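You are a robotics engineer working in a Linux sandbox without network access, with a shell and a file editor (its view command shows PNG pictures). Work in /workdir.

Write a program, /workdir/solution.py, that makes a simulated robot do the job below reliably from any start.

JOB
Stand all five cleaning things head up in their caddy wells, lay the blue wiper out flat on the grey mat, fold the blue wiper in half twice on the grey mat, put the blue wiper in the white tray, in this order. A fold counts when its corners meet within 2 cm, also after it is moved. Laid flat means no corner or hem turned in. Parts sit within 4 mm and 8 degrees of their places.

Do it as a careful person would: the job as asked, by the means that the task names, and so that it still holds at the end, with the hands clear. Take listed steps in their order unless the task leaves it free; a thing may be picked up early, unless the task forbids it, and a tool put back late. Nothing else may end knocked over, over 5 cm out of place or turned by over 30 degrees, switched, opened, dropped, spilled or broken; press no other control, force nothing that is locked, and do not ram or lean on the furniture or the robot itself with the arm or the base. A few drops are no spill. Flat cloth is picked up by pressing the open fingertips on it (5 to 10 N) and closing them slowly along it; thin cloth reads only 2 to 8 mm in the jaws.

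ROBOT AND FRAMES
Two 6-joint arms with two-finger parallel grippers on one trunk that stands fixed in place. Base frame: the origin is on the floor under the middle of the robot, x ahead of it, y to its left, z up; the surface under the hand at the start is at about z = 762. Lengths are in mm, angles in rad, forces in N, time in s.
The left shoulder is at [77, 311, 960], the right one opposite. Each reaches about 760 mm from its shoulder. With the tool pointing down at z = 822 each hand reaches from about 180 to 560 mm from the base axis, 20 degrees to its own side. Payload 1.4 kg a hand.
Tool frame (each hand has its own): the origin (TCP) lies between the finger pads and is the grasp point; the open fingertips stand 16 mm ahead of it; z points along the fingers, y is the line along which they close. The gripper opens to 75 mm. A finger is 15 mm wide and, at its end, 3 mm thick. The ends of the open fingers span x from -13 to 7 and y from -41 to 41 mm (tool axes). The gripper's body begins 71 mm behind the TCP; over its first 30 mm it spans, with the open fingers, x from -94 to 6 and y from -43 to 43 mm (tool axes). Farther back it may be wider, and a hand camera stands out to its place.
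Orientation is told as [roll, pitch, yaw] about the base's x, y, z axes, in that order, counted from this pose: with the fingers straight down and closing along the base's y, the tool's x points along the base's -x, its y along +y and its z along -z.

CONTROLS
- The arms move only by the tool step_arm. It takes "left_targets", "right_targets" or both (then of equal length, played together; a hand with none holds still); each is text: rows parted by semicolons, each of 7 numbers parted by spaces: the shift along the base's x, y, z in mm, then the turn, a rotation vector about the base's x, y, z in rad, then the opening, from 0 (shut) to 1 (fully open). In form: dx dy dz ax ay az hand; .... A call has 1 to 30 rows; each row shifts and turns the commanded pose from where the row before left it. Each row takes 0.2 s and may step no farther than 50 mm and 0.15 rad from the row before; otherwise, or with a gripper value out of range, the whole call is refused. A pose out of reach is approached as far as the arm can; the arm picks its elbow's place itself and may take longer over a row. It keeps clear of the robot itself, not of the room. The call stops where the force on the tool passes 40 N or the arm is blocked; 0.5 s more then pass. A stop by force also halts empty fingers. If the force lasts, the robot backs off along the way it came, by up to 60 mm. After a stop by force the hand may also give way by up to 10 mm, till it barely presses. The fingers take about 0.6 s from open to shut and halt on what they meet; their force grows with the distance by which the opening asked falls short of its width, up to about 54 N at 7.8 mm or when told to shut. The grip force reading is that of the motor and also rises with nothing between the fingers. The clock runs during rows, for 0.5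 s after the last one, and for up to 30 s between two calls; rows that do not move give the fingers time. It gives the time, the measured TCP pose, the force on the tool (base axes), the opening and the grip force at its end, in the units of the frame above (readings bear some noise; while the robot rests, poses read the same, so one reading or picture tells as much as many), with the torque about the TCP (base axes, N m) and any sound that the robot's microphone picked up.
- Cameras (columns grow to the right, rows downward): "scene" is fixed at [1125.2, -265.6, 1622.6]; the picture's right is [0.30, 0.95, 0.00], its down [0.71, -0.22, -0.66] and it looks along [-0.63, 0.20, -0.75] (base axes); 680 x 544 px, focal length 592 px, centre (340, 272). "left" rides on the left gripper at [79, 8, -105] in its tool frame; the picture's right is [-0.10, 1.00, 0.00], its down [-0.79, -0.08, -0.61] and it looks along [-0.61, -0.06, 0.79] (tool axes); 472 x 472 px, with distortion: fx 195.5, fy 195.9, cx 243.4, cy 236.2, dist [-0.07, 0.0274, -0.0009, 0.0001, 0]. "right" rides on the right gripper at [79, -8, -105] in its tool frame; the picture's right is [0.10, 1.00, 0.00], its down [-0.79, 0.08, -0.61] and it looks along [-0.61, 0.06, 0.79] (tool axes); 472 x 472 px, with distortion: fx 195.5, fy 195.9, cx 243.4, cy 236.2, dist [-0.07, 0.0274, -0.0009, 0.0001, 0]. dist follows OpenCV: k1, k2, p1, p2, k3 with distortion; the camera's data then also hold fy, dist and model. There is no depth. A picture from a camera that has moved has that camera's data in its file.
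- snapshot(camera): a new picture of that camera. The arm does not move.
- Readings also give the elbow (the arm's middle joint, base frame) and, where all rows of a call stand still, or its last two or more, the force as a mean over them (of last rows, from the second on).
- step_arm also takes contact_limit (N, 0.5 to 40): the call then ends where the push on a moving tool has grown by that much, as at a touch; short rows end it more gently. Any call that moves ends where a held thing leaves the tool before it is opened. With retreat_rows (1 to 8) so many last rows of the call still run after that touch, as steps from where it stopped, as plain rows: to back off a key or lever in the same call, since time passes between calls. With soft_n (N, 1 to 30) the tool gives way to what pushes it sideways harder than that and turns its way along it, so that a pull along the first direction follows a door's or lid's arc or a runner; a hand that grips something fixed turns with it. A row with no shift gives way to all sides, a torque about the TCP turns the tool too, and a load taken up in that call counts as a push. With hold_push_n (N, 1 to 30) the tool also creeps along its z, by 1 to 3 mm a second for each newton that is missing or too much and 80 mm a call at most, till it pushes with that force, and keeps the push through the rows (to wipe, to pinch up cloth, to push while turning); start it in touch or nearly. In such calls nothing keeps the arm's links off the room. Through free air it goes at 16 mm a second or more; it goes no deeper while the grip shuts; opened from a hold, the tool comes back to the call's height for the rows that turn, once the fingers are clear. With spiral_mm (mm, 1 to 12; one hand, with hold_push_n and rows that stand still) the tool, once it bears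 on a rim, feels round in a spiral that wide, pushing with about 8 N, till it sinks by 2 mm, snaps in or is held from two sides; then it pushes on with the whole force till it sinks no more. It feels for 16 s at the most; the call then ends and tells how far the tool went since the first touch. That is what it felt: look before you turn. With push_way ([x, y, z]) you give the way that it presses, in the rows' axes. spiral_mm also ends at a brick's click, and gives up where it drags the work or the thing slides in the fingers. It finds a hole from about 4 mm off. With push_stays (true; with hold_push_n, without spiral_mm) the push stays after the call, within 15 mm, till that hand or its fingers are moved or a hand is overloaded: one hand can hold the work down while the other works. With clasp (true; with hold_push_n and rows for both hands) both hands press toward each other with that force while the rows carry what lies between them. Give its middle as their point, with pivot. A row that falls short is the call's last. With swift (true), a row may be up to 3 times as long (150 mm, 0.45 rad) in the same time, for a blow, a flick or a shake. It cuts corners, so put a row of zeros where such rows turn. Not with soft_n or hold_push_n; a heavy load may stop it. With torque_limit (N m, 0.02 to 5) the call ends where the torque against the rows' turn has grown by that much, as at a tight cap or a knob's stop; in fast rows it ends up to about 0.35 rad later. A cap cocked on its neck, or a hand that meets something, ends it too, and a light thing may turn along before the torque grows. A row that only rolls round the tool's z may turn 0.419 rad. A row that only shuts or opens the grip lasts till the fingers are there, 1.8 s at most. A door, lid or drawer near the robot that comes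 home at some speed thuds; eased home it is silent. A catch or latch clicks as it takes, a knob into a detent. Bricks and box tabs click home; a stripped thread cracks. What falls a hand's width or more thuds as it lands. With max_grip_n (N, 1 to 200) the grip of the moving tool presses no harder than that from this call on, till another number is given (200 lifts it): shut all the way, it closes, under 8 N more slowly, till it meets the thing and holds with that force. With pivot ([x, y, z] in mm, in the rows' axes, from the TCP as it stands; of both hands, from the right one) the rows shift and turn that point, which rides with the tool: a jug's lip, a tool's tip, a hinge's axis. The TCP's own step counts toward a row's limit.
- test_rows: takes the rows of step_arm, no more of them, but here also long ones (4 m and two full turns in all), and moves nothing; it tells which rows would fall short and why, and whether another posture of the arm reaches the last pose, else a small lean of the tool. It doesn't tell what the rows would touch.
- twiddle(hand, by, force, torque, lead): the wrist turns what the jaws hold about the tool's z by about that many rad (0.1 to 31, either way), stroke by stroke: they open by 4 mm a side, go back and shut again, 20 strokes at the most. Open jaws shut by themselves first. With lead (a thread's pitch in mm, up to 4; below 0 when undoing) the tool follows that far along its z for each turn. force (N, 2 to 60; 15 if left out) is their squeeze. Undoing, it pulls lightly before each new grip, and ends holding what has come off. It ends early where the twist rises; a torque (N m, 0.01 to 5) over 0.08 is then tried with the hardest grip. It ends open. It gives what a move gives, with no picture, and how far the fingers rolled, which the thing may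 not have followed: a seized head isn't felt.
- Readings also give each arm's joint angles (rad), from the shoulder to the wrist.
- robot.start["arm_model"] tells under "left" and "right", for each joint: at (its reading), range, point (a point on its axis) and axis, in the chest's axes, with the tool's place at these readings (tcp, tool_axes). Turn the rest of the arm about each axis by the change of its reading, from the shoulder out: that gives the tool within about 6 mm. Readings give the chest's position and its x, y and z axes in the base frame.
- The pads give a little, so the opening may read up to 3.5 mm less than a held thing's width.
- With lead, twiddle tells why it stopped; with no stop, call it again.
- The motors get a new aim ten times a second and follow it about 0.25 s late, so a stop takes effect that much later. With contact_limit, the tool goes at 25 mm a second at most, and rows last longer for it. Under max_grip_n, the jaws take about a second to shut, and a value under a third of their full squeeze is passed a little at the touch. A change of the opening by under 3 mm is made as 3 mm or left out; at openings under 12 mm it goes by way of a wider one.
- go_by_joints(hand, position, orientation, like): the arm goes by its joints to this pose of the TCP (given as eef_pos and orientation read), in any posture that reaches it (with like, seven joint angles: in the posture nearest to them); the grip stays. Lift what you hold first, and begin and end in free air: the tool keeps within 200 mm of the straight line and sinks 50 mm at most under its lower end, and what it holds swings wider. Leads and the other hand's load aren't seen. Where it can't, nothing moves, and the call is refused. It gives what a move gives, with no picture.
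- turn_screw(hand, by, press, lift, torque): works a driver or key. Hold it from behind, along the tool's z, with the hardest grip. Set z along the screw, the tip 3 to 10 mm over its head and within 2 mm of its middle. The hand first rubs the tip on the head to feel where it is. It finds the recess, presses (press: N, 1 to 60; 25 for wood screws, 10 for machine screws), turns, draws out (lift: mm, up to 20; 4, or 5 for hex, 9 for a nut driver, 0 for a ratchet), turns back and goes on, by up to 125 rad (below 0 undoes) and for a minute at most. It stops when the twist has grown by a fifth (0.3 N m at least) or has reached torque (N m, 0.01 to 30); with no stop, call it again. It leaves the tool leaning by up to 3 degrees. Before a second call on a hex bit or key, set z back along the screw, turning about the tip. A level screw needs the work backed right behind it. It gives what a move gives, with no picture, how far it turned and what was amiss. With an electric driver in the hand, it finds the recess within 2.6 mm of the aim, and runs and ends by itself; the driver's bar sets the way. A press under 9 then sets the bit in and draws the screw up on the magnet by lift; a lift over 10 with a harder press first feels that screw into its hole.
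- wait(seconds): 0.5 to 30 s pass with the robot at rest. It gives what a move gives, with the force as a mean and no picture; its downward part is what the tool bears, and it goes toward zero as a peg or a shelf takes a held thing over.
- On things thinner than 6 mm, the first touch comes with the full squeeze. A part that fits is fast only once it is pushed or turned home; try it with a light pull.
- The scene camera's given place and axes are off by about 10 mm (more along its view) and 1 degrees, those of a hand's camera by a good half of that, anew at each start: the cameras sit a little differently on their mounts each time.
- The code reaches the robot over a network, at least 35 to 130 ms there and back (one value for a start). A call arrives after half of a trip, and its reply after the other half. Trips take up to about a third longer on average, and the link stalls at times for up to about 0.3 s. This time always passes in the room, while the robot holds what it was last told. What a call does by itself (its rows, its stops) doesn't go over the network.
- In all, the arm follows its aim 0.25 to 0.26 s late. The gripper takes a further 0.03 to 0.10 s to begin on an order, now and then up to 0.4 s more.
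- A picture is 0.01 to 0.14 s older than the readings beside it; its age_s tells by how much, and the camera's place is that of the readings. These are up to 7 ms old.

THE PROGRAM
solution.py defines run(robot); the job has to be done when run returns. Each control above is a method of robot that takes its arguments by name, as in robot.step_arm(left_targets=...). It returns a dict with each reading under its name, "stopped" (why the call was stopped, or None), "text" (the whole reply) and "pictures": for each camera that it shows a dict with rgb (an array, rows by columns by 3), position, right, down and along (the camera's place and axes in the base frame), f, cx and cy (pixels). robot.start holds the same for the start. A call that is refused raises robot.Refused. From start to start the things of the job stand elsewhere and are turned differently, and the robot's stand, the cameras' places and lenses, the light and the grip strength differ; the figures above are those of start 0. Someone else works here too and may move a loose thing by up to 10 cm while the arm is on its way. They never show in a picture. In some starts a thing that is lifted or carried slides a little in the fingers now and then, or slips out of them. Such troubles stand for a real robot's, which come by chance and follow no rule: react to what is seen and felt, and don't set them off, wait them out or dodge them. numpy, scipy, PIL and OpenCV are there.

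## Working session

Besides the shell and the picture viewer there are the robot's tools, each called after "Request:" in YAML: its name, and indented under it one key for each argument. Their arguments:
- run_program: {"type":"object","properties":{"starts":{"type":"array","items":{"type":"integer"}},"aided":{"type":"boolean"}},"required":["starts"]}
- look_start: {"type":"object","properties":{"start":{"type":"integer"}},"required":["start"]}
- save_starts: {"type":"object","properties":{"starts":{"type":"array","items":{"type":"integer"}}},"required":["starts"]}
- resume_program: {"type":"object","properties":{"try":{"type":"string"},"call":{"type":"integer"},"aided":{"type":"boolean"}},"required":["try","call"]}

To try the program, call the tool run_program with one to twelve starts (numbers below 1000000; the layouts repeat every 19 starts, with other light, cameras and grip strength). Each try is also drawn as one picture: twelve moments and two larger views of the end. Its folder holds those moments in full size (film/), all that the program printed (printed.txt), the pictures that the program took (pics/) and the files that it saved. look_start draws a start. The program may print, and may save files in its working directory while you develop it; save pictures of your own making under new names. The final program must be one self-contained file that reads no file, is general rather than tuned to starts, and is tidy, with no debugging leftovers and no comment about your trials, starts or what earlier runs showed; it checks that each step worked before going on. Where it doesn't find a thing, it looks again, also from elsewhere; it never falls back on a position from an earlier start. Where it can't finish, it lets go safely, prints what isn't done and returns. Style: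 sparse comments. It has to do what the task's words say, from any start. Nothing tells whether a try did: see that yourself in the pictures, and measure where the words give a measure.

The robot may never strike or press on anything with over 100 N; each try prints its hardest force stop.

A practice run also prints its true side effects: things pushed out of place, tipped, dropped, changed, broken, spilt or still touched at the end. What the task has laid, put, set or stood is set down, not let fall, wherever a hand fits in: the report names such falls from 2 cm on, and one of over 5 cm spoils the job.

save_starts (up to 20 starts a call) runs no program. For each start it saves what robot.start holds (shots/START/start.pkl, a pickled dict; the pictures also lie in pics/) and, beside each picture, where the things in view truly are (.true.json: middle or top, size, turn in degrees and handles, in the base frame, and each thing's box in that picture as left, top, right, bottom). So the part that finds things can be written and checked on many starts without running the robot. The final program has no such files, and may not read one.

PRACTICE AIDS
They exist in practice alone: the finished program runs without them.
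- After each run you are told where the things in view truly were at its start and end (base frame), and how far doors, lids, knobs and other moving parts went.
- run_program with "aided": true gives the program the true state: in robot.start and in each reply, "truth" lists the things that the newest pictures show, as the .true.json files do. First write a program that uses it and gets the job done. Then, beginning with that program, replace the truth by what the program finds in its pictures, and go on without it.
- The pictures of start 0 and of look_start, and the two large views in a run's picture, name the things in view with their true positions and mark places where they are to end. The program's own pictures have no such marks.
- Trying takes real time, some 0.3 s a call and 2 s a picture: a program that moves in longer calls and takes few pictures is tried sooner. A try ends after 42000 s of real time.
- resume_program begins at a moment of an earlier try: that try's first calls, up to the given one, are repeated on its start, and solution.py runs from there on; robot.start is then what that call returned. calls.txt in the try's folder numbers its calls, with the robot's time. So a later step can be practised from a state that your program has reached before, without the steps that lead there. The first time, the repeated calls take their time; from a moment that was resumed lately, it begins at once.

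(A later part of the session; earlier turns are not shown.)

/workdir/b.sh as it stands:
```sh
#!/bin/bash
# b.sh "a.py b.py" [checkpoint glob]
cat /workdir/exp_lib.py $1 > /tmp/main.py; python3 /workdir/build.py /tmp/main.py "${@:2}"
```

```bash
cd /workdir && cat src/cloth.py
```

```text
SIDE = 294.0
# The fingertips close along `out`; with a share of 1 only the finger on that side travels.
Pinch = namedtuple("Pinch", "point out width share force tilt", defaults=(0.0, 8.5, 0.0))


def upright(yaw):
    return tool_pose((0, 0, 0), yaw)


def yaw_of(T):
    return bearing(level(T[:3, 1])) - np.pi / 2


class Wiper:
    """Spreads, folds and puts away the blue wiper."""

    def __init__(self, rig):
        self.rig, self.left, self.right = rig, rig.left, rig.right
        self.mat = rig.mat.pose[:3, 3]
        self.sideways = {arm: -arm.sign * np.pi / 2 for arm in (self.right, self.left)}
        self.sheet, self.holds, self.doubled = None, {}, False
        self.random, self.doubt = np.random.default_rng(0), 0

    def survey(self, z=MAT_TOP):
        self.rig.park()
        STATE["tag"] = "survey"  #DBG
        self.sheet = Sheet(self.rig.look("scene"), [body for name, body in self.rig.solids.items() if name != "tray"], z)
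        report(self)  #DBG
        return self.sheet

    def stances(self, arm, pinch, facing):
        """Ways for this hand to make the pinch, best first: cost and the poses above, at and after it."""
        found = []
        yaws = bearing(pinch.out) + vec(-1, 1) * np.pi / 2
        for yaw in yaws if facing is None else yaws[np.cos(yaws - facing) > 0]:
            for lean in (0, 0.1, -0.1, 0.2, -0.2, 0.3, -0.3, 0.4, -0.4, 0.5, 0.6, 0.7):
                T = at_tip(pinch.point, rot(pinch.tilt * np.cross(Z, pinch.out)) @ tool_pose((0, 0, 0), yaw, lean, yaw)[:3, :3])
                poses = np.array([shifted(T, 65 * Z), T, shifted(T, -pinch.out * pinch.share * pinch.width / 2)])
                if arm.reaches(poses, 0.08).all() and arm.reaches(arm.pushing(T, -pinch.force * Z), 0) and room(arm.balls(poses, pinch.width), self.rig.solids.values()).min() > 8:
                    found.append((abs(lean) + 0.1 * abs(arm.joints_for(T)[5]), poses))
        return sorted(found, key=lambda stance: stance[0])

    def choose(self, pinches, yaws=None):
        options = [[(cost, arm, poses) for cost, poses in self.stances(arm, pinch, (yaws or {}).get(arm))] for arm, pinch in pinches.items()]
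        holding = [arm.balls([arm.aim]) for arm in self.holds if arm not in pinches]
        for choice in sorted(itertools.product(*options), key=lambda choice: sum(option[0] for option in choice)):
            balls = [arm.balls(poses, 45) for _, arm, poses in choice] + holding
            if len(balls) == 1 or apart(*balls).min() > 22:
                return {arm: poses for _, arm, poses in choice}
        return None

    def approach(self, aim, arms, yaws):
        """Brings the hands over the places that aim(sheet) names, and corrects these by a look from there."""
        rig, wanted = self.rig, lambda: {arm: pinch for arm, pinch in aim(self.sheet).items() if arm in arms}
        for arm in rig.arms.values():
            if arm not in arms and arm not in self.holds:
                rig.park(arm)
        pinches = wanted()
        poses = self.choose(pinches, yaws)
        for _ in range(3):
            if not poses:
                raise Trouble("the hands can't get at the blue wiper")
            for arm, pinch in pinches.items():
                rig.travel(arm, poses[arm][0], pinch.width / 75)
            STATE["tag"] = "hover"  #DBG
            for arm, pinch in pinches.items():
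                self.sheet.refine(rig.learn(arm), pinch.point)
            planned, pinches = pinches, wanted()
            log("refined", [pinches[arm].point - planned[arm].point for arm in pinches])  #DBG
            poses = self.choose(pinches, {arm: yaw_of(poses[arm][1]) for arm in poses})
            if poses and all(norm(pinches[arm].point - planned[arm].point) < 25 for arm in pinches):
                return pinches, poses
        raise Trouble("the blue wiper isn't where it was seen")

    def take(self, aim, yaws=None):
        arms = list(aim(self.sheet))
        for harder in range(3):
            pinches, poses = self.approach(aim, arms, yaws)
            self.pinch({arm: pinch._replace(force=pinch.force + harder) for arm, pinch in pinches.items()}, poses)
            arms = [arm for arm in arms if arm.gap < 0.5]
            if not arms:
                return
            for arm in arms:
                del self.holds[arm]
        raise Trouble("the fingers don't get hold of the blue wiper")

    def lower(self, goals, height=12):
        """Comes down to just over the poses; gives how far each hand has to aim aside to get there."""
        above = {arm: shifted(goal, height * Z) for arm, goal in goals.items()}
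        self.rig.move(above, 20)
        self.rig.settle(above, 2.0, 2)
        return {arm: level(tip_of(arm.aim) - tip_of(above[arm])) for arm in goals}

    def pinch(self, pinches, poses):
        rig, lags = self.rig, self.lower({arm: poses[arm][1] for arm in poses})
        pushes = {arm: [shifted(arm.pushing(T, -pinch.force * Z), lags[arm]) for T in [poses[arm][1], *between(*poses[arm][1:], 7)]]
                  for arm, pinch in pinches.items()}
        self.holds.update({arm: (pinches[arm], poses[arm][2]) for arm in poses})
        rig.move({arm: [shifted(poses[arm][1], lags[arm]), pushes[arm][0]] for arm in poses}, 8)
        STATE["tag"] = "pressed"; [(rig.look(arm.side), log("pressed", arm.side, arm.tip - pinches[arm].point, arm.force)) for arm in poses]  #DBG
        for rows in (7, 2, 2):
            closing = {arm: np.linspace(arm.opening, 0, rows + 1)[1:] for arm in poses}
            if rig.play({arm: path[-rows:] for arm, path in pushes.items()}, closing):
                break
        rig.grip({arm: 0.0 for arm in poses})
        rig.move({arm: shifted(poses[arm][2], 25 * Z) for arm in poses}, 12)
        STATE["tag"] = "lifted"; [(rig.look(arm.side), log("lifted", arm.side, "GAP", arm.gap)) for arm in poses]  #DBG

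    def check_holds(self):
        if any(arm.gap < 0.5 for arm in self.holds):
            raise Trouble("the fingers don't hold the blue wiper")

    def route(self, goals, speed=20, square=False, starts=None):
        return {arm: leaned(arm, path, square) for arm, path in self.rig.plan(goals, speed, starts).items()}

    def carry(self, goals, speed=20, square=False):
        paths = self.route(goals, speed, square)
        if not self.rig.allows(paths, -4):
            raise Trouble("there is no room to carry the blue wiper")
        for _ in range(3):
            finished = self.rig.play(paths)
            self.check_holds()
            if finished:
                return
            if max(norm(arm.force) for arm in paths) > 25:
                break
            done = sum(np.linalg.norm(tip_of(path) - arm.tip, axis=1) for arm, path in paths.items()).argmin()
            paths = {arm: path[done:] for arm, path in paths.items()}
        raise Trouble("the arms were stopped with the blue wiper")

    def first_allowed(self, options, square=False, margin=10):
        """The first of these lists of poses that the arms can follow."""
        for goals in options:
            if self.rig.allows(self.route(goals, 45, square, {arm: poses[0] for arm, poses in goals.items()}), margin):
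                return goals
        raise Trouble("there is no room to lay the blue wiper down")

    def unpinch(self, *arms):
        """Opens the fingers along the surface, which draws the pleat between them flat again."""
        rig, paths, openings = self.rig, {}, {}
        for arm in arms or self.holds:
            pinch, taken = self.holds[arm]
            out = unit(level(arm.aim[:3, :3] @ taken[:3, :3].T @ pinch.out))
            down = shifted(arm.aim, (pinch.point[2] - tip_of(arm.aim)[2]) * Z)
            paths[arm] = [arm.pushing(shifted(down, out * pinch.share * pinch.width * k / 16), -4 * Z) for k in (0, 0, *range(9))]
            openings[arm] = np.r_[0, 0, np.linspace(0, pinch.width / 75, 9)]
        rig.play(paths, openings)
        STATE["tag"] = "opened"; [rig.look(arm.side) for arm in paths]  #DBG
        self.withdraw(*paths)

    def withdraw(self, *arms):
        openings = {arm: np.maximum(arm.opening, (0, 0, 0.3, 0.6)) for arm in arms}
        self.rig.play({arm: leaned(arm, between(arm.aim, shifted(arm.aim, 60 * Z), 4)) for arm in arms}, openings)
        for arm in arms:
            del self.holds[arm]

    def let_go(self):
        """Leaves the wiper to one hand, which lays it down over the mat."""
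        rig, arms = self.rig, sorted(self.holds, key=lambda arm: (arm.gap > 0.5, -arm.sign))
        for arm in arms:
            if arm is arms[-1] and arm.gap > 0.5 and arm.tip[2] > MAT_TOP + 40:
                spots = (vec(0, -30, max(arm.tip[2] - MAT_TOP, 200)), vec(-20, 60, 60), vec(-30, 130, 12))
                rig.play(self.route({arm: [at_tip(self.place() + spot * vec(1, arm.sign, 1), upright(0)) for spot in spots]}, 25))
            rig.grip({arm: 0.5}, 3)
            rig.play(self.route({arm: shifted(arm.aim, vec(0, 30 * arm.sign, 50))}, 15))
            del self.holds[arm]
            rig.park(arm)

    def tighten(self, square, slack=14):
        """Moves the hands apart until the cloth between them is taut; gives their distance."""
        for _ in range(14):
            way = unit(level(self.left.tip - self.right.tip))
            self.carry({arm: shifted(arm.aim, way * arm.sign * 8) for arm in self.holds}, square=square)
            span = norm(self.left.tip - self.right.tip)
            if norm(tip_of(self.left.aim) - tip_of(self.right.aim)) - span > slack:
                break
        log("span %.0f" % span, self.left.force, self.right.force)  #DBG
        return span

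    @staticmethod
    def along_edge(sheet, corner, turn):
        """A pinch on the edge, a little way counter-clockwise from a corner."""
        along = unit(sheet.ring[(corner.index + 45) % len(sheet.ring)] - corner.point)
        inward = np.cross(Z, along)
        return Pinch(sheet.edge_point(corner.point + 75 * along, -inward) + (16 + 18 * abs(turn)) * inward, rot(turn * Z) @ -along, 54)

    def hang_up(self, top):
        """Lifts the wiper high with the right hand, by its edge, so that no corner is crushed."""
        arm = self.right
        tips = sorted(self.sheet.corners, key=lambda corner: 25 * corner.angle - corner.point[1] + self.random.normal(0, self.doubt))
        for tip, turn in itertools.product(tips, (0, -0.2, 0.2, -0.4, 0.4, -0.6, -0.8)):
            # The broad sides of the fingers face away from the heap, or they would clamp its folds.
            yaws = {arm: bearing(np.cross(Z, self.along_edge(self.sheet, tip, turn).out))}
            if all(self.choose({arm: self.along_edge(self.sheet, tip, turn + more)}, yaws) for more in (-0.12, 0.12)):
                break
        judge(self, "drag%.1f" % turn, tip.point)  #DBG
        self.take(lambda sheet: {arm: self.along_edge(sheet, sheet.corner_near(tip.point), turn)}, yaws)
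        halfway = at_tip((arm.tip + top) / 2 + 80 * Z, upright(wrap(yaw_of(arm.aim)) / 2))
        self.carry({arm: [shifted(arm.aim, 100 * Z), halfway, at_tip(top, upright(-0.5))]}, 30)

    def hanging(self, view, centre):
        """The hanging wiper's picture, cast on an upright plane through this point; and that plane's level axis."""
        across = unit(np.cross(centre - view.eye, Z))
        heights, runs = np.arange(MAT_TOP + 40, self.right.tip[2] - 90, 2.0), np.arange(-130, 131, 2.0)
        grid = level(centre) + heights[:, None, None] * Z + runs[:, None] * across
        labels, count = ndimage.label(view.evidence(grid, "wiper")[0] > 0.5)
        if not count:
            raise Trouble("the hanging wiper isn't in sight")
        return grid[labels == 1 + np.bincount(labels.ravel())[1:].argmax()], across

    def lowest(self, views, guess):
        """Where the views' rays through the wiper's lowest point meet, and by how much they miss."""
        rays = []
        for view in views:
            points = self.hanging(view, guess)[0]
            rays.append(unit(points[points[:, 2] < points[:, 2].min() + 5].mean(0) - view.eye))
        asides = [np.eye(3) - np.outer(ray, ray) for ray in rays]
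        tip = np.linalg.solve(sum(asides) + 0.003 * np.eye(3), sum(aside @ view.eye for aside, view in zip(asides, views)) + 0.003 * guess)
        return tip, max(norm(aside @ (tip - view.eye)) for aside, view in zip(asides, views))

    def section(self, views, point):
        """The middle, the length and the heading of the wiper's level section near this point."""
        axes, ends = [], []
        for view in views:
            points, across = self.hanging(view, point)
            runs = (points[np.abs(points[:, 2] - point[2]) < 4] - point) @ across
            if not len(runs):
                raise Trouble("the hanging wiper isn't in sight")
            axes.append(across[:2])
            ends.append((runs.min(), runs.max()))
        middle = np.linalg.lstsq(np.r_[axes, 0.2 * np.eye(2)], np.r_[np.mean(ends, 1), 0, 0], rcond=None)[0]
        widths = np.ptp(ends, axis=1)
        chords = [(length, way) for length in range(50, 101, 10) for way in np.arange(-2.7, 0.4, 0.1)]
        length, way = min(chords, key=lambda chord: norm(np.hypot(chord[0] * (axes @ heading(chord[1])[:2]), 22) - widths) + abs(chord[0] - 75) / 5)
        log("NOTE section", widths.round(), middle.round(), length, round(way, 1))  #DBG
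        return point + vec(*middle, 0), length, way

    def catch(self):
        """Takes the hanging wiper in the left hand, by its edge just above the lowest corner."""
        rig, arm, views, tip = self.rig, self.left, [], self.right.tip - 300 * Z
        facing = lambda point, way, back: at_tip(point - back * heading(way), tool_pose((0, 0, 0), way, 1.4, way)[:3, :3])
        STATE["tag"] = "air"  #DBG
        for way in (-1.7, -0.5, -1.1):
            rig.travel(arm, facing(tip + 60 * Z, way, 125), 1.0)
            rig.wait(0.5)
            views.append(rig.look(arm.side))
            tip, miss = self.lowest(views, tip)
        rig.look("scene"); log("NOTE tip", (tip - self.right.tip).round(), "miss %.0f" % miss, (own_corners(rig) - tip).round().astype(int).tolist())  #DBG
        middle, length, way = self.section(views, tip + 48 * Z)
        edge = middle - (length / 2 - 20) * heading(way)
        way = np.clip(way, -1.7, -0.6)
        rig.travel(arm, facing(edge, way, 70))
        rig.settle({arm: facing(edge, way, 70)}, 3, 1)
        rig.move({arm: shifted(arm.aim, 70 * heading(way))}, 14)
        rig.look(arm.side)  #DBG
        rig.grip({arm: 0.0}, 6)
        rig.look(arm.side); log("NOTE caught", arm.gap, (own_corners(rig) - arm.tip).round().astype(int).tolist() if rig.look("scene") else "")  #DBG
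        if arm.gap > 0.5:
            self.holds[arm] = None
        return arm in self.holds

    def lay(self, way, yaws, square, aside=(0, 0)):
        """Hangs the wiper taut between the hands and draws it down on the mat, going ahead (1) or back (-1)."""
        def poses(spots, span):
            splays = [np.interp(spot[2] - MAT_TOP, (40, 250), (0, 0.25)) for spot in spots]
< truncated lines 266-302 >
...of corners that may be the ends of a clean hem, the likeliest first."""
        sheet, found = self.sheet, []
        for a, b in itertools.permutations(sheet.corners, 2):
            along, edge = b.point - a.point, sheet.stretch(a.index, b.index)
            bulge = np.cross(edge - a.point, unit(along))[:, 2]
            if 230 < norm(along) < SIDE + 30 and len(edge) * sheet.CELL < 1.5 * norm(along) and abs(unit(along)[1]) > 0.4:
                cost = (abs(norm(along) - SIDE) / 40 + np.abs(np.r_[bulge[:30], bulge[-30:]]).max() / 15 + np.ptp(bulge) / 70
                        + sum(max(0, abs(corner.angle - 1.55) - 0.15) for corner in (a, b)) * 2 + 0.1 * (along[1] < 0))
                if self.doubled:
                    # The crease lies nearest, and a true corner has trailed farthest.
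                    cost += (sheet.ring[:, 0].max() - max(a.point[0], b.point[0])) / 40 + 0.8 * (along[0] > 30) + 3 * (along[1] < 0)
                found.append((cost, a.point, b.point))
        return sorted(found, key=lambda hem: hem[0])

    def on_mat(self, margin=0):
        return (np.abs(apply(inv(self.rig.mat.pose), self.sheet.ring)[:, :2]) < MAT_HALF - margin).all()

    def nearer_first(self, point):
        return sorted(self.rig.arms.values(), key=lambda arm: -arm.sign * point[1])

    def examine(self, corners):
        """Improves the outline round these corners by a close look at each."""
        rig = self.rig
        for corner in sorted(corners, key=lambda corner: -corner[0]):
            arm = self.nearer_first(corner)[0]
            far = corner[0] > self.sheet.middle[0]
            goals = (leaned(arm, at_tip(corner + vec(-20 if far else 75, 0, z), upright(0)))[0] for z in (60, 100, 140))
            goal = next((goal for goal in goals if room(arm.balls([goal], 75), rig.solids.values()).min() > 12), None)
            if goal is not None:
                if apart(arm.balls([goal], 75), rig.other(arm).balls([rig.other(arm).aim])).min() < 60:
                    rig.park(rig.other(arm))
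                rig.travel(arm, goal, 1.0)
                STATE["tag"] = "examine"  #DBG
                self.sheet.refine(rig.learn(arm), corner, 130)

    def stance(self, pinch, arms):
        return next(((arm, stances[0][1]) for arm in arms if (stances := self.stances(arm, pinch, None))), (None, None))

    def iron(self, corner, out, reach):
        """Pins the cloth with one finger, sweeps a turned-up corner outward with the other and presses it down."""
        rig, width, tilt = self.rig, min(75, reach - 6), 0.15
        pinch = Pinch(corner - (reach - width / 2 - 9) * out, out, width, 1 + 18 / width, 4, -tilt)
        arm, poses = self.stance(pinch, self.nearer_first(corner))
        if not arm:
            return
        _, end, begin = poses
        rig.park(rig.other(arm))
        rig.travel(arm, leaned(arm, shifted(begin, 65 * Z))[0], 0.0)
        STATE["tag"] = "hover"; rig.look(arm.side)  #DBG
        lag = self.lower({arm: begin}, 25)[arm]
        swept = shifted(end, width / 2 * tilt * Z)
        flat = at_tip(tip_of(end), rot((tilt + 0.03) * np.cross(Z, out)) @ end[:3, :3])
        pushes = [arm.pushing(T, -pinch.force * Z) for T in [begin, begin, *between(begin, swept, 8), *between(swept, flat, 3), flat, flat]]
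        path = np.array([shifted(T, lag) for T in [*between(shifted(begin, 25 * Z), begin, 3), *pushes]])
        rig.play({arm: leaned(arm, path, True, 0.02)}, {arm: np.r_[[0] * 4, np.linspace(0, 1, 9), [1] * 5] * width / 75})
        STATE["tag"] = "opened"; rig.look(arm.side); log("ironed", arm.tip - tip_of(flat), arm.force)  #DBG
        rig.play(self.route({arm: shifted(arm.aim, 65 * Z)}, 15))

    def flaws(self):
        """How far the spread wiper is from flat: in size, along its hems, and at each corner as seen from two sides."""
        blunt = self.sheet.misfit(SIDE, SIDE)[2]
        self.examine(self.sheet.quad())
        size, stray, closer = self.sheet.misfit(SIDE, SIDE)
        log("NOTE flaws", round(size), round(stray), blunt.round(), closer.round(), "true", miss_of(self))  #DBG
        return size, stray, np.sort([blunt, closer], 0)

    def across(self, sheet, share):
        """Pinches on the left and right hems, this share of the way from the near corners to the far ones."""
        corners, pinches = sheet.quad(), {}
        for arm, near, far in ((self.right, *corners[:2]), (self.left, *corners[:1:-1])):
            along = unit(far - near)
            out = arm.sign * np.cross(Z, along)
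            pinches[arm] = Pinch(sheet.edge_point(near + share * (far - near), out) - 12 * out, along, 42)
        return pinches

    def abreast(self, yaws, spots, span):
        """Poses with the hands to the left and right of these spots, leaning ahead as they near the mat."""
        tilts = [np.interp(spot[2] - MAT_TOP, (30, 120), (0.7, 0)) for spot in spots]
        return {arm: [at_tip(spot + arm.sign * span / 2 * Y, rot(-tilt * Y) @ tool_pose((0, 0, 0), yaw, 0.3 * (yaws is self.sideways), yaw)[:3, :3])
                      for spot, tilt in zip(spots, tilts)] for arm, yaw in yaws.items()}

    def lay_doubled(self, yaws, drop, slanting):
        """Draws the hanging wiper taut and lays it down doubled along the line between the hands."""
        def lay(drag, end):
            steps = ((drop + drag, drop + 7), (drop + drag - 80, drop - 21), (drag - 35, 40), (drag - 70, 20), (0, 7))
            spots = np.array([end + vec(back, 0, z) for back, z in steps])
            if slanting:
                # A corner hangs beyond each hand: the left one is trailed out sideways, the right one is kept off the mat.
                spots += [(0, 20, 0), (0, 20, 0), (0, 20, 25), (0, -5, 15), (0, -40, 3)]
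            paths = self.abreast(yaws, spots, span)
            paths[self.right] = [shifted(T, slanting * z * Z) for T, z in zip(paths[self.right], (0, 0, 25, 40, 52))]
            return {arm: [*path, shifted(path[-1], vec(0, 45 * arm.sign, 7))] for arm, path in paths.items()}

        span = self.tighten(False) + 5
        STATE["tag"] = "hang"; self.rig.look("scene")  #DBG
        end = vec(max(self.mat[0] - 170, 315), min(self.place()[1], self.mat[1] - np.clip(self.mat[1] / 2, -12, 42)), MAT_TOP)
        shifts = itertools.product((110, 95, 80, 60), (0, 15, 30, 50), (0, 15, -10, 30, -30, 55, -55))
        paths = self.first_allowed((lay(drag, end + vec(dx, dy, 0)) for drag, dx, dy in shifts), False, 4)
        self.carry({arm: path[:-1] for arm, path in paths.items()}, 18)
        STATE["tag"] = "down"; self.rig.look("scene")  #DBG
        if slanting:
            self.rig.grip({self.right: 0.5}, 4)
        self.rig.play(self.route({arm: [arm.aim, path[-1]] for arm, path in paths.items()}, 8), {arm: max(0.2, arm.opening) for arm in paths})
        self.withdraw(*yaws)
        self.doubled = True

    def lay_ridge(self, share):
        self.take(lambda sheet: self.across(sheet, share), self.sideways)
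        middle = level(self.left.tip + self.right.tip) / 2 + (MAT_TOP + share * SIDE + 10) * Z
        self.carry(self.abreast(self.sideways, [middle], norm(self.left.tip - self.right.tip)))
        self.lay_doubled(self.sideways, share * SIDE - 21, False)

    def lay_slanting(self):
        """Doubles the wiper along a line beside its diagonal, which leaves one whole hem bare."""
        rig, left, right = self.rig, self.left, self.right
        top, yaws = vec(440, -150, MAT_TOP + 480), {right: -1.2, left: -np.pi / 2}
        self.hang_up(top)
        for spin in (-0.5, 0.5, -1.3, 1.3):
            self.carry({right: at_tip(top, upright(spin))}, 30)
            if self.catch():
                self.carry(self.abreast(yaws, [vec(440, self.mat[1] / 2 - 20, MAT_TOP + 290)], norm(left.tip - right.tip) - 20))
                return self.lay_doubled(yaws, 243, True)
            rig.play(self.route({left: shifted(left.aim, -110 * left.aim[:3, 2])}))
        raise Trouble("the left hand doesn't catch the blue wiper")

    def fold_over(self):
        """Scoops up both layers at one end of the strip and carries them over to the other end."""
        rig, arm, width = self.rig, self.right, 56

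        def end_of(sheet, side):
            corners = sheet.quad()
            (near, far), out = corners[:1:-1] if side > 0 else corners[:2], side * unit(corners[2:].sum(0) - corners[:2].sum(0))
            return sheet.edge_point(far + 63 * unit(near - far), out), out

        def scoop(sheet, turn):
            edge, out = end_of(sheet, 1)
            return {arm: Pinch(edge - (width / 2 - 8) * rot(turn * Z) @ out, rot(turn * Z) @ out, width, 1, 10, 0.05)}

        def arc(tilt, R):
            (edge, out), (goal, _) = end_of(self.sheet, 1), end_of(self.sheet, -1)
            span, way = norm(goal - edge) - 42, unit(goal - edge)
            steps = ((55, 50, 0), (90, 75, 0.1), (span / 2 + 25, 88, 0.5), (span - 50, 65, 0.9), (span - 20, 48, 1), (span, 30, 1))
            path = [at_tip(edge + run * way + z * Z, rot(share * tilt * np.cross(Z, way)) @ R) for run, z, share in steps]
            opened = shifted(path[-1], 25 * path[-1][:3, 1] * np.sign(path[-1][2, 1]))
            return [*path, opened, shifted(opened, -45 * opened[:3, 2])]

        turn = next((turn for turn in (0, 0.15) if len(self.stances(arm, scoop(self.sheet, turn)[arm], 0.0)) > 1), 0.3)
        self.take(lambda sheet: scoop(sheet, turn), {arm: 0.0})
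        *path, opened, back = self.first_allowed({arm: arc(tilt, self.holds[arm][1][:3, :3])} for tilt in (1.15, 1.0, 0.85, 0.7, 0.5))[arm]
        self.carry({arm: path}, 15)
        STATE["tag"] = "sc down"; rig.look("scene"); rig.look(arm.side); log("NOTE", arm.side[0], "tilt %.2f" % np.arcsin(abs(arm.pose[2, 1])), arm.tip - tip_of(path[-1]))  #DBG
        rig.play({arm: leaned(arm, between(path[-1], opened, 5))}, {arm: np.linspace(0, 50 / 75, 6)[1:]})
        rig.play(self.route({arm: back}, 10))
        self.withdraw(arm)

    def pat(self, point, out):
        """Presses a curled edge outward and down."""
        pinch = Pinch(point, np.cross(Z, out), 0, 0, 9)
        arm, poses = self.stance(pinch, self.nearer_first(point))
        if arm:
            self.rig.travel(arm, leaned(arm, shifted(poses[0], -25 * out))[0], 0.0)
            down = [shifted(poses[1], 28 * Z - 18 * out), shifted(poses[1], 13 * Z - 5 * out), shifted(poses[1], 4 * Z)]
            self.rig.play({arm: self.rig.plan({arm: down}, 10)[arm] + [arm.pushing(poses[1], (0, 0, -pinch.force))] * 7})
            self.rig.play(self.route({arm: poses[0]}, 12))

    def put_away(self):
        """Squeezes the stack of corners, which keeps them together, and trails the packet into the tray."""
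        rig, arm, tray, depth = self.rig, self.right, self.rig.solids["tray"].pose, 30

        def squeeze(sheet):
            corner = sheet.quad()[1]
            out = unit(corner - sheet.middle)
            return {arm: Pinch(corner - depth * out, np.cross(Z, out), 75)}

        out = unit(self.sheet.quad()[1] - self.sheet.middle)
        self.take(squeeze, {arm: bearing(out)})
        start, floor = tip_of(self.holds[arm][1]), vec(*tray[:2, 3], TABLE + 4)
        at = lambda point, way: at_tip(point, upright(bearing(way)))
        rise = [at(start + 70 * Z - 25 * out, out), at(start + 215 * Z - 110 * out, out)]
        ways = sorted((heading(bearing(tray[:3, 0]) + k * np.pi / 4) for k in (1, 3, 5, 7)), key=lambda way: -way @ out)
        steps = ((170, 215), (160, 170), (90, 100), (30, 35), (0, 6))
        near = unit(level(arm.chain.base - floor))
        self.carry(self.first_allowed(({arm: [arm.aim, *rise] + [at(floor + nearer * near + (SIDE / 8 ** 0.5 - depth - back) * way + z * Z, way) for back, z in steps]}
                                       for nearer in (0, 12, 24) for way in ways), False, 0), 18)
        STATE["tag"] = "down"; rig.look("scene"); rig.look(arm.side)  #DBG
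        rig.grip({arm: 0.8}, 4)
        self.withdraw(arm)

    def lay_square(self, limit):
        """Lays the wiper out by its best hem, if there is one that the hands can get at."""
        log("NOTE hems", [round(float(h[0]), 1) for h in self.hems()[:3]])  #DBG
        yaws = {self.right: 0.0, self.left: 0.0}
        for cost, first, second in self.hems():
            if cost < limit and self.choose(self.at_hem(self.sheet, first, second), yaws):
                judge(self, "hem", first, second)  #DBG
                self.take(lambda sheet: self.at_hem(sheet, first, second), yaws)
                self.doubled = False
                self.lay(np.sign(second[1] - first[1]), yaws, True)
                self.unpinch()
                return True
        return False

    def tidy(self):
        """Irons curled corners; tells whether the wiper then lies flat, and whether a corner stays turned in."""
        for last in (False, True):
            size, stray, (least, most) = self.flaws()
            if last or most.max() < 8:
                break
            for corner, blunt in zip(self.sheet.quad(), most):
                if blunt >= 8:
                    self.iron(corner, unit(corner - self.sheet.middle), np.clip(2 * blunt + 15, 52, 81))
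            self.survey()
        turned = least.max() > 8 or most.max() > 15
        return size < 13 and stray < 9 and not turned and self.on_mat(), turned

    def turn_over(self):
        """Brings the underside up, so that what was tucked under can be ironed."""
        self.lay_ridge(0.69)
        self.survey()
        corners = self.sheet.quad()
        self.examine(corners[1:3])
        for k, blunt in zip((1, 2), self.sheet.misfit(SIDE, 0.69 * SIDE)[2][1:3]):
            log("NOTE turned", k, round(blunt))  #DBG
            if blunt > 9:
                out = unit(unit(corners[k] - corners[k - 1]) + unit(corners[k] - corners[k + 1]))
                self.iron(corners[k], out, np.clip(2 * blunt + 15, 52, 81))
        self.survey()
        self.lay_square(6)

    def spread(self):
        lays = 0
        for _ in range(STATE.get("steps", 10)):
            try:
                sheet = self.survey()
                checkpoint(self.rig, "spread", doubled=self.doubled)  #DBG
                flat, turned = self.tidy() if max(sheet.misfit(SIDE, SIDE)[:2]) < 24 else (False, False)
                if flat:
                    return
                lays += 1
                if lays < 6 and turned and self.choose(self.across(self.sheet, 0.69), self.sideways):
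                    self.turn_over()
                elif lays > 4 or sheet.area < (0.4 if self.doubled else 0.75) * SIDE ** 2 or not self.lay_square(2.6):
                    lays = 0
                    self.lay_slanting()
            except Trouble as trouble:
                log("TROUBLE", trouble, why())  #DBG
                self.doubled &= not self.holds
                self.let_go()
            self.doubt = 40
        self.survey()
        raise Trouble("the blue wiper could not be laid flat")
```

```bash
cd /workdir && ./b.sh exp_m.py runs/057_start7/cp_0159_half.pkl && sed -n 262,305p src/cloth.py && cat exp_lib.py exp_c.py
```

```text
resume from ['runs/057_start7/cp_0159_half.pkl']
    def lay(self, way, yaws, square, aside=(0, 0)):
        """Hangs the wiper taut between the hands and draws it down on the mat, going ahead (1) or back (-1)."""
        def poses(spots, span):
            splays = [np.interp(spot[2] - MAT_TOP, (40, 250), (0, 0.25)) for spot in spots]
            return {arm: [at_tip(spot + arm.sign * span / 2 * Y, rot(-arm.sign * splay * X) @ upright(yaws[arm])[:3, :3])
                          for spot, splay in zip(spots, splays)] for arm in yaws}

        span, middle = norm(self.left.tip - self.right.tip), vec(400, self.mat[1] - 15, MAT_TOP)
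        rises = (poses([middle + vec(dx, 0, z), middle + 320 * Z], span) for z in (200, 120) for dx in (0, 50, -50))
        rise = self.first_allowed(({arm: [arm.aim, shifted(arm.aim, 50 * Z), *path] for arm, path in rise.items()} for rise in rises), square, 0)
        self.carry(rise, 25, square)
        span = self.tighten(square)
        STATE["tag"] = "hang"; self.rig.look("scene")  #DBG
        shifts = ((0, 0), (15, 0), (-15, 0), (0, -15), (30, 0), (-30, 0), (-15, -25), (15, -25), (0, -50))
        steps = lambda drag: ((SIDE + drag, SIDE + 2), (SIDE + drag - 70, SIDE - 26), (drag - 10, 45), (drag - 45, 20), (0, 6))
        lays = self.first_allowed((poses([self.place(dx, dy) + vec(*aside, 0) + vec(way * (SIDE / 2 - 10 - back), 0, z) for back, z in steps(drag)], span)
                                   for drag in (100, 80, 60) for dx, dy in shifts), square, 5)
        self.carry(lays, 20, square)
        STATE["tag"] = "down"; self.rig.look("scene")  #DBG

    def place(self, dx=0, dy=0):
        """Where on the mat the wiper is to lie: within easy reach, and away from the caddy."""
        caddy = self.rig.solids["caddy"]
        crowded = caddy.gap(self.mat + np.outer(np.linspace(-150, 150, 7), X) + vec(0, SIDE / 2, 10)).min() < 110
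        return self.mat + vec(np.clip(430 - self.mat[0], -15, 15) + dx, (-28 if crowded else np.clip(-self.mat[1], -12, 12)) + dy, 0)

    def pair(self, first, second):
        """Pinches at two points that close along the line between them."""
        right, left = sorted((first, second), key=lambda point: point[1])
        share = np.clip((norm(left - right) - 165) / 45, 0, 1)
        return {self.right: Pinch(right, unit(right - left), 45, share), self.left: Pinch(left, unit(left - right), 45, share)}

    def at_hem(self, sheet, first, second):
        """Pinches on the edge between two corners, which follow each other counter-clockwise."""
        first, second = (sheet.corner_near(point).point for point in (first, second))
        along = unit(second - first)
        edges = [sheet.edge_point(point, np.cross(along, Z)) for point in (first + 31 * along, second - 31 * along)]
        return self.pair(*(edge + 11 * np.cross(Z, along) for edge in edges))

    def hems(self):
        """Pairs of corners that may be the ends of a clean hem, the likeliest first."""
        sheet, found = self.sheet, []
        for a, b in itertools.permutations(sheet.corners, 2):
            along, edge = b.point - a.point, sheet.stretch(a.index, b.index)
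def true_solids(rig):
    for t in rig.robot.start['truth']:
        n={'cleaning caddy':'caddy','white tray':'tray','cleaning gel bottle':'gel bottle'}.get(t['name'],t['name'])
        sh={**SHAPES,'caddy':CADDY,'tray':TRAY}.get(n)
        if n=='wiper tray': rig.solids['tray']=Body(TRAY,pose(fixed(rig,vec(*t['top'][:2],TABLE)),rot(np.radians(t['yaw'])*Z)))
        elif sh and n!='tray':
            R=rot(np.radians(t['yaw'])*Z)
            if t['tilt']>45: R=R@rot(np.pi/2*X)
            rig.solids[n]=Body(sh,pose(fixed(rig,np.array(t['centre']))-R[:,2]*t['size'][2]/2,R))
def setup(robot):
    if RESUME:
        rig,STATE['more']=restore(robot)
        if 'tray' not in rig.solids: true_solids(rig)
        return rig
    rig=Rig(Spy(robot)); rig.find_mat(); true_solids(rig); STATE['more']={}
    rig.park(rig.left)
    for arm in (rig.right,rig.left):
        rig.calibrate(arm); e=arm.error
        log(arm.side,len(arm.sightings),len(arm.tips),np.degrees(e[:6]),e[6:9],np.degrees(e[9:12]),e[12:15],np.degrees(e[15:18]))
        rig.park(arm)
    checkpoint(rig,'cal')
    return rig
def run(robot):
    import traceback
    rig=setup(robot)
    try: main(rig)
    except Exception: log(traceback.format_exc()[-700:]); print('EXCEPTION')
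    dump(rig)
def measure(w, tag, a, b, z):
    w.survey(MAT_TOP + z); pairs(w, tag); q = w.sheet.quad()
    log('NOTE sides', np.linalg.norm(q - np.roll(q, -1, 0), axis=1).round(), np.hstack(w.sheet.misfit(a, b)).round())
def main(rig):
    STATE['steps'] = 4
    w = Wiper(rig); w.spread(); checkpoint(rig, 'flat')
    w.lay_ridge(0.5); measure(w, 'half', SIDE, SIDE / 2, 2); checkpoint(rig, 'half')
    w.fold_over(); measure(w, 'quarter', SIDE / 2, SIDE / 2, 4); checkpoint(rig, 'quarter')
    q = w.sheet.quad(); w.examine(q[1:2]); w.pat(q[1] + vec(-22, 20, 0), -Y); measure(w, 'patted', SIDE / 2, SIDE / 2, 4); checkpoint(rig, 'patted')
    w.put_away(); w.survey(MAT_TOP + 6); pairs(w, 'tray')
```

Request:
resume_program:
  try: "057_start7"
  call: 159
  aided: true

```text
start 7: the program ran to its end; ended at 308 s after 37 calls; force stops 0; side effects: none; picture: runs/059_start7/film.png
truly, at the start (base frame, mm): cleaning caddy middle [527.0, 471.0, 778.0], turned -147.0 degrees; alcohol dispenser middle [405.0, 338.0, 806.0], turned -57.0 degrees; swab tube middle [371.0, 465.0, 803.0], turned -90.0 degrees; flux pen middle [244.0, 432.0, 777.0], turned 0.0 degrees; board brush middle [288.0, 425.0, 776.0], turned -3.0 degrees; cleaning gel bottle middle [229.0, 342.0, 804.0], turned -93.0 degrees; blue wiper middle [313.0, -239.0, 779.0], its own corners [[264.0, -199.0, 761.0], [279.0, -318.0, 770.0], [318.0, -296.0, 789.0], [380.0, -165.0, 761.0]], 27% lying open; grey mat top [405.0, 100.0, 762.0], turned -90.0 degrees; wiper tray top [618.0, -209.0, 764.0], turned -77.0 degrees; white tray middle [618.0, -209.0, 772.0], turned -77.0 degrees
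truly, at the end (base frame, mm): cleaning caddy middle [527.0, 471.0, 778.0], turned -147.0 degrees; alcohol dispenser middle [405.0, 338.0, 806.0], turned -57.0 degrees; swab tube middle [371.0, 465.0, 803.0], turned -90.0 degrees; flux pen middle [244.0, 432.0, 777.0], turned 0.0 degrees; board brush middle [288.0, 425.0, 776.0], turned -3.0 degrees; cleaning gel bottle middle [229.0, 342.0, 804.0], turned -93.0 degrees; blue wiper middle [382.0, 61.0, 767.0], its own corners [[480.0, 81.0, 767.0], [469.0, 86.0, 766.0], [480.0, 63.0, 763.0], [475.0, 88.0, 763.0]], 26% lying open; grey mat top [405.0, 100.0, 762.0], turned -90.0 degrees; wiper tray top [618.0, -209.0, 764.0], turned -77.0 degrees
```

```bash
cd /workdir && cat runs/059_start7/dbg.txt | tail -30; cat sp.py; ls runs/059_start7/pics | head -40; rm -f v/a.png
```

```text
[261 #160] SURVEY open 0.52 area 0.52 misfit [144.   2.   5.   2.   3.   5.] quad [295. 150. 289. 152.] D [  4. 288. 290. 284. 286.   7.] z [ 3.  3.  3. -0.] top 774.0
[261 #160] PAIRS half [4. 7.] xy [4. 6.] rel [[0, 0, 3], [1, -4, 3], [9, -288, 3], [3, -290, 0]]
[266 #162] register right reach 6 found 65 share 0.63 [-0.4  0.1  0.6  0.1  0.   0.1]
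[266 #162] refined [array([ 4.1, -0.1,  0. ])]
[269 #165] pressed right [ 0.  -1.3  1.6] [-1.5 -0.5  7.8]
[275 #169] lifted right GAP 1.4
[283 #180] NOTE tip [ 0.4 -0.9  7.2]
[286 #182] NOTE gap 2.5
[308 #196] SURVEY open 0.26 area 0.29 misfit [145.   4.   9.   8.  16.  14.] quad [152. 149. 162. 168.] D [12. 18.  9. 26.  7. 25.] z [6. 5. 2. 2.] top 789.0
[308 #196] PAIRS quarter [12. 18.  9. 26.  7. 25.] xy [12. 18.  9. 25.  6. 25.] rel [[0, 0, 6], [-11, 5, 5], [0, -18, 2], [-5, 7, 2]]
[308 #196] NOTE sides [149. 162. 168. 152.] [21.  4.  9.  8. 16. 14.]
exec(open('dev.py').read())
# sp.py run first last ncols [size] [half]: all pictures of a stretch of calls, hand pictures upright
D=load_run('runs/'+sys.argv[1]); ims=[]; S=int(sys.argv[5]) if len(sys.argv)>5 else 260; H=int(sys.argv[6]) if len(sys.argv)>6 else 75
for e in D['log']:
    if not int(sys.argv[2])<=e['n']<=int(sys.argv[3]) or (os.environ.get('TAGS') and not (e['tag'] or '').startswith(tuple(os.environ['TAGS'].split(',')))): continue
    v=view_of(e)
    if e['cam']=='scene':
        w=next((x for x in e['truth'] if x['name']=='blue wiper'),None)
        if not w: continue
        c=v.project(fixed_of(D,np.array(w['centre']))).astype(int); h=int(np.clip(np.abs(v.project(fixed_of(D,np.array(w['own_corners'])))-c).max()+14,55,150))
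    else: c=v.project(tip_of(e['tools'][e['cam']])).astype(int)-[0,H//3]; h=H if e['tag']!='hang' else 150
    c=np.clip(c,h,[v.width-h,v.height-h]); im=cv2.resize(np.clip(v.image[c[1]-h:c[1]+h,c[0]-h:c[0]+h]*1.15,0,255).astype(np.uint8),(S,S),interpolation=cv2.INTER_CUBIC)
    if e['cam']!='scene': im=np.ascontiguousarray(im[::-1,::-1])
    text(im,f"{e['n']} {e['cam'][0]} {e['tag']}"); ims.append(im)
save('a',grid(ims,int(sys.argv[4])))
190_scene.json
190_scene.png
191_scene.json
191_scene.png
193_right.json
193_right.png
196_right.json
196_right.png
200_right.json
200_right.png
203_scene.json
203_scene.png
204_right.json
204_right.png
207_scene.json
207_scene.png
208_right.json
208_right.png
212_right.json
212_right.png
214_right.json
214_right.png
216_scene.json
216_scene.png
217_right.json
217_right.png
220_scene.json
220_scene.png
222_scene.json
222_scene.png
223_right.json
223_right.png
228_scene.json
228_scene.png
```

```bash
cd /workdir && python3 sp.py 059_start7 160 200 5 300 90 && echo ok
```

```text
ok
```

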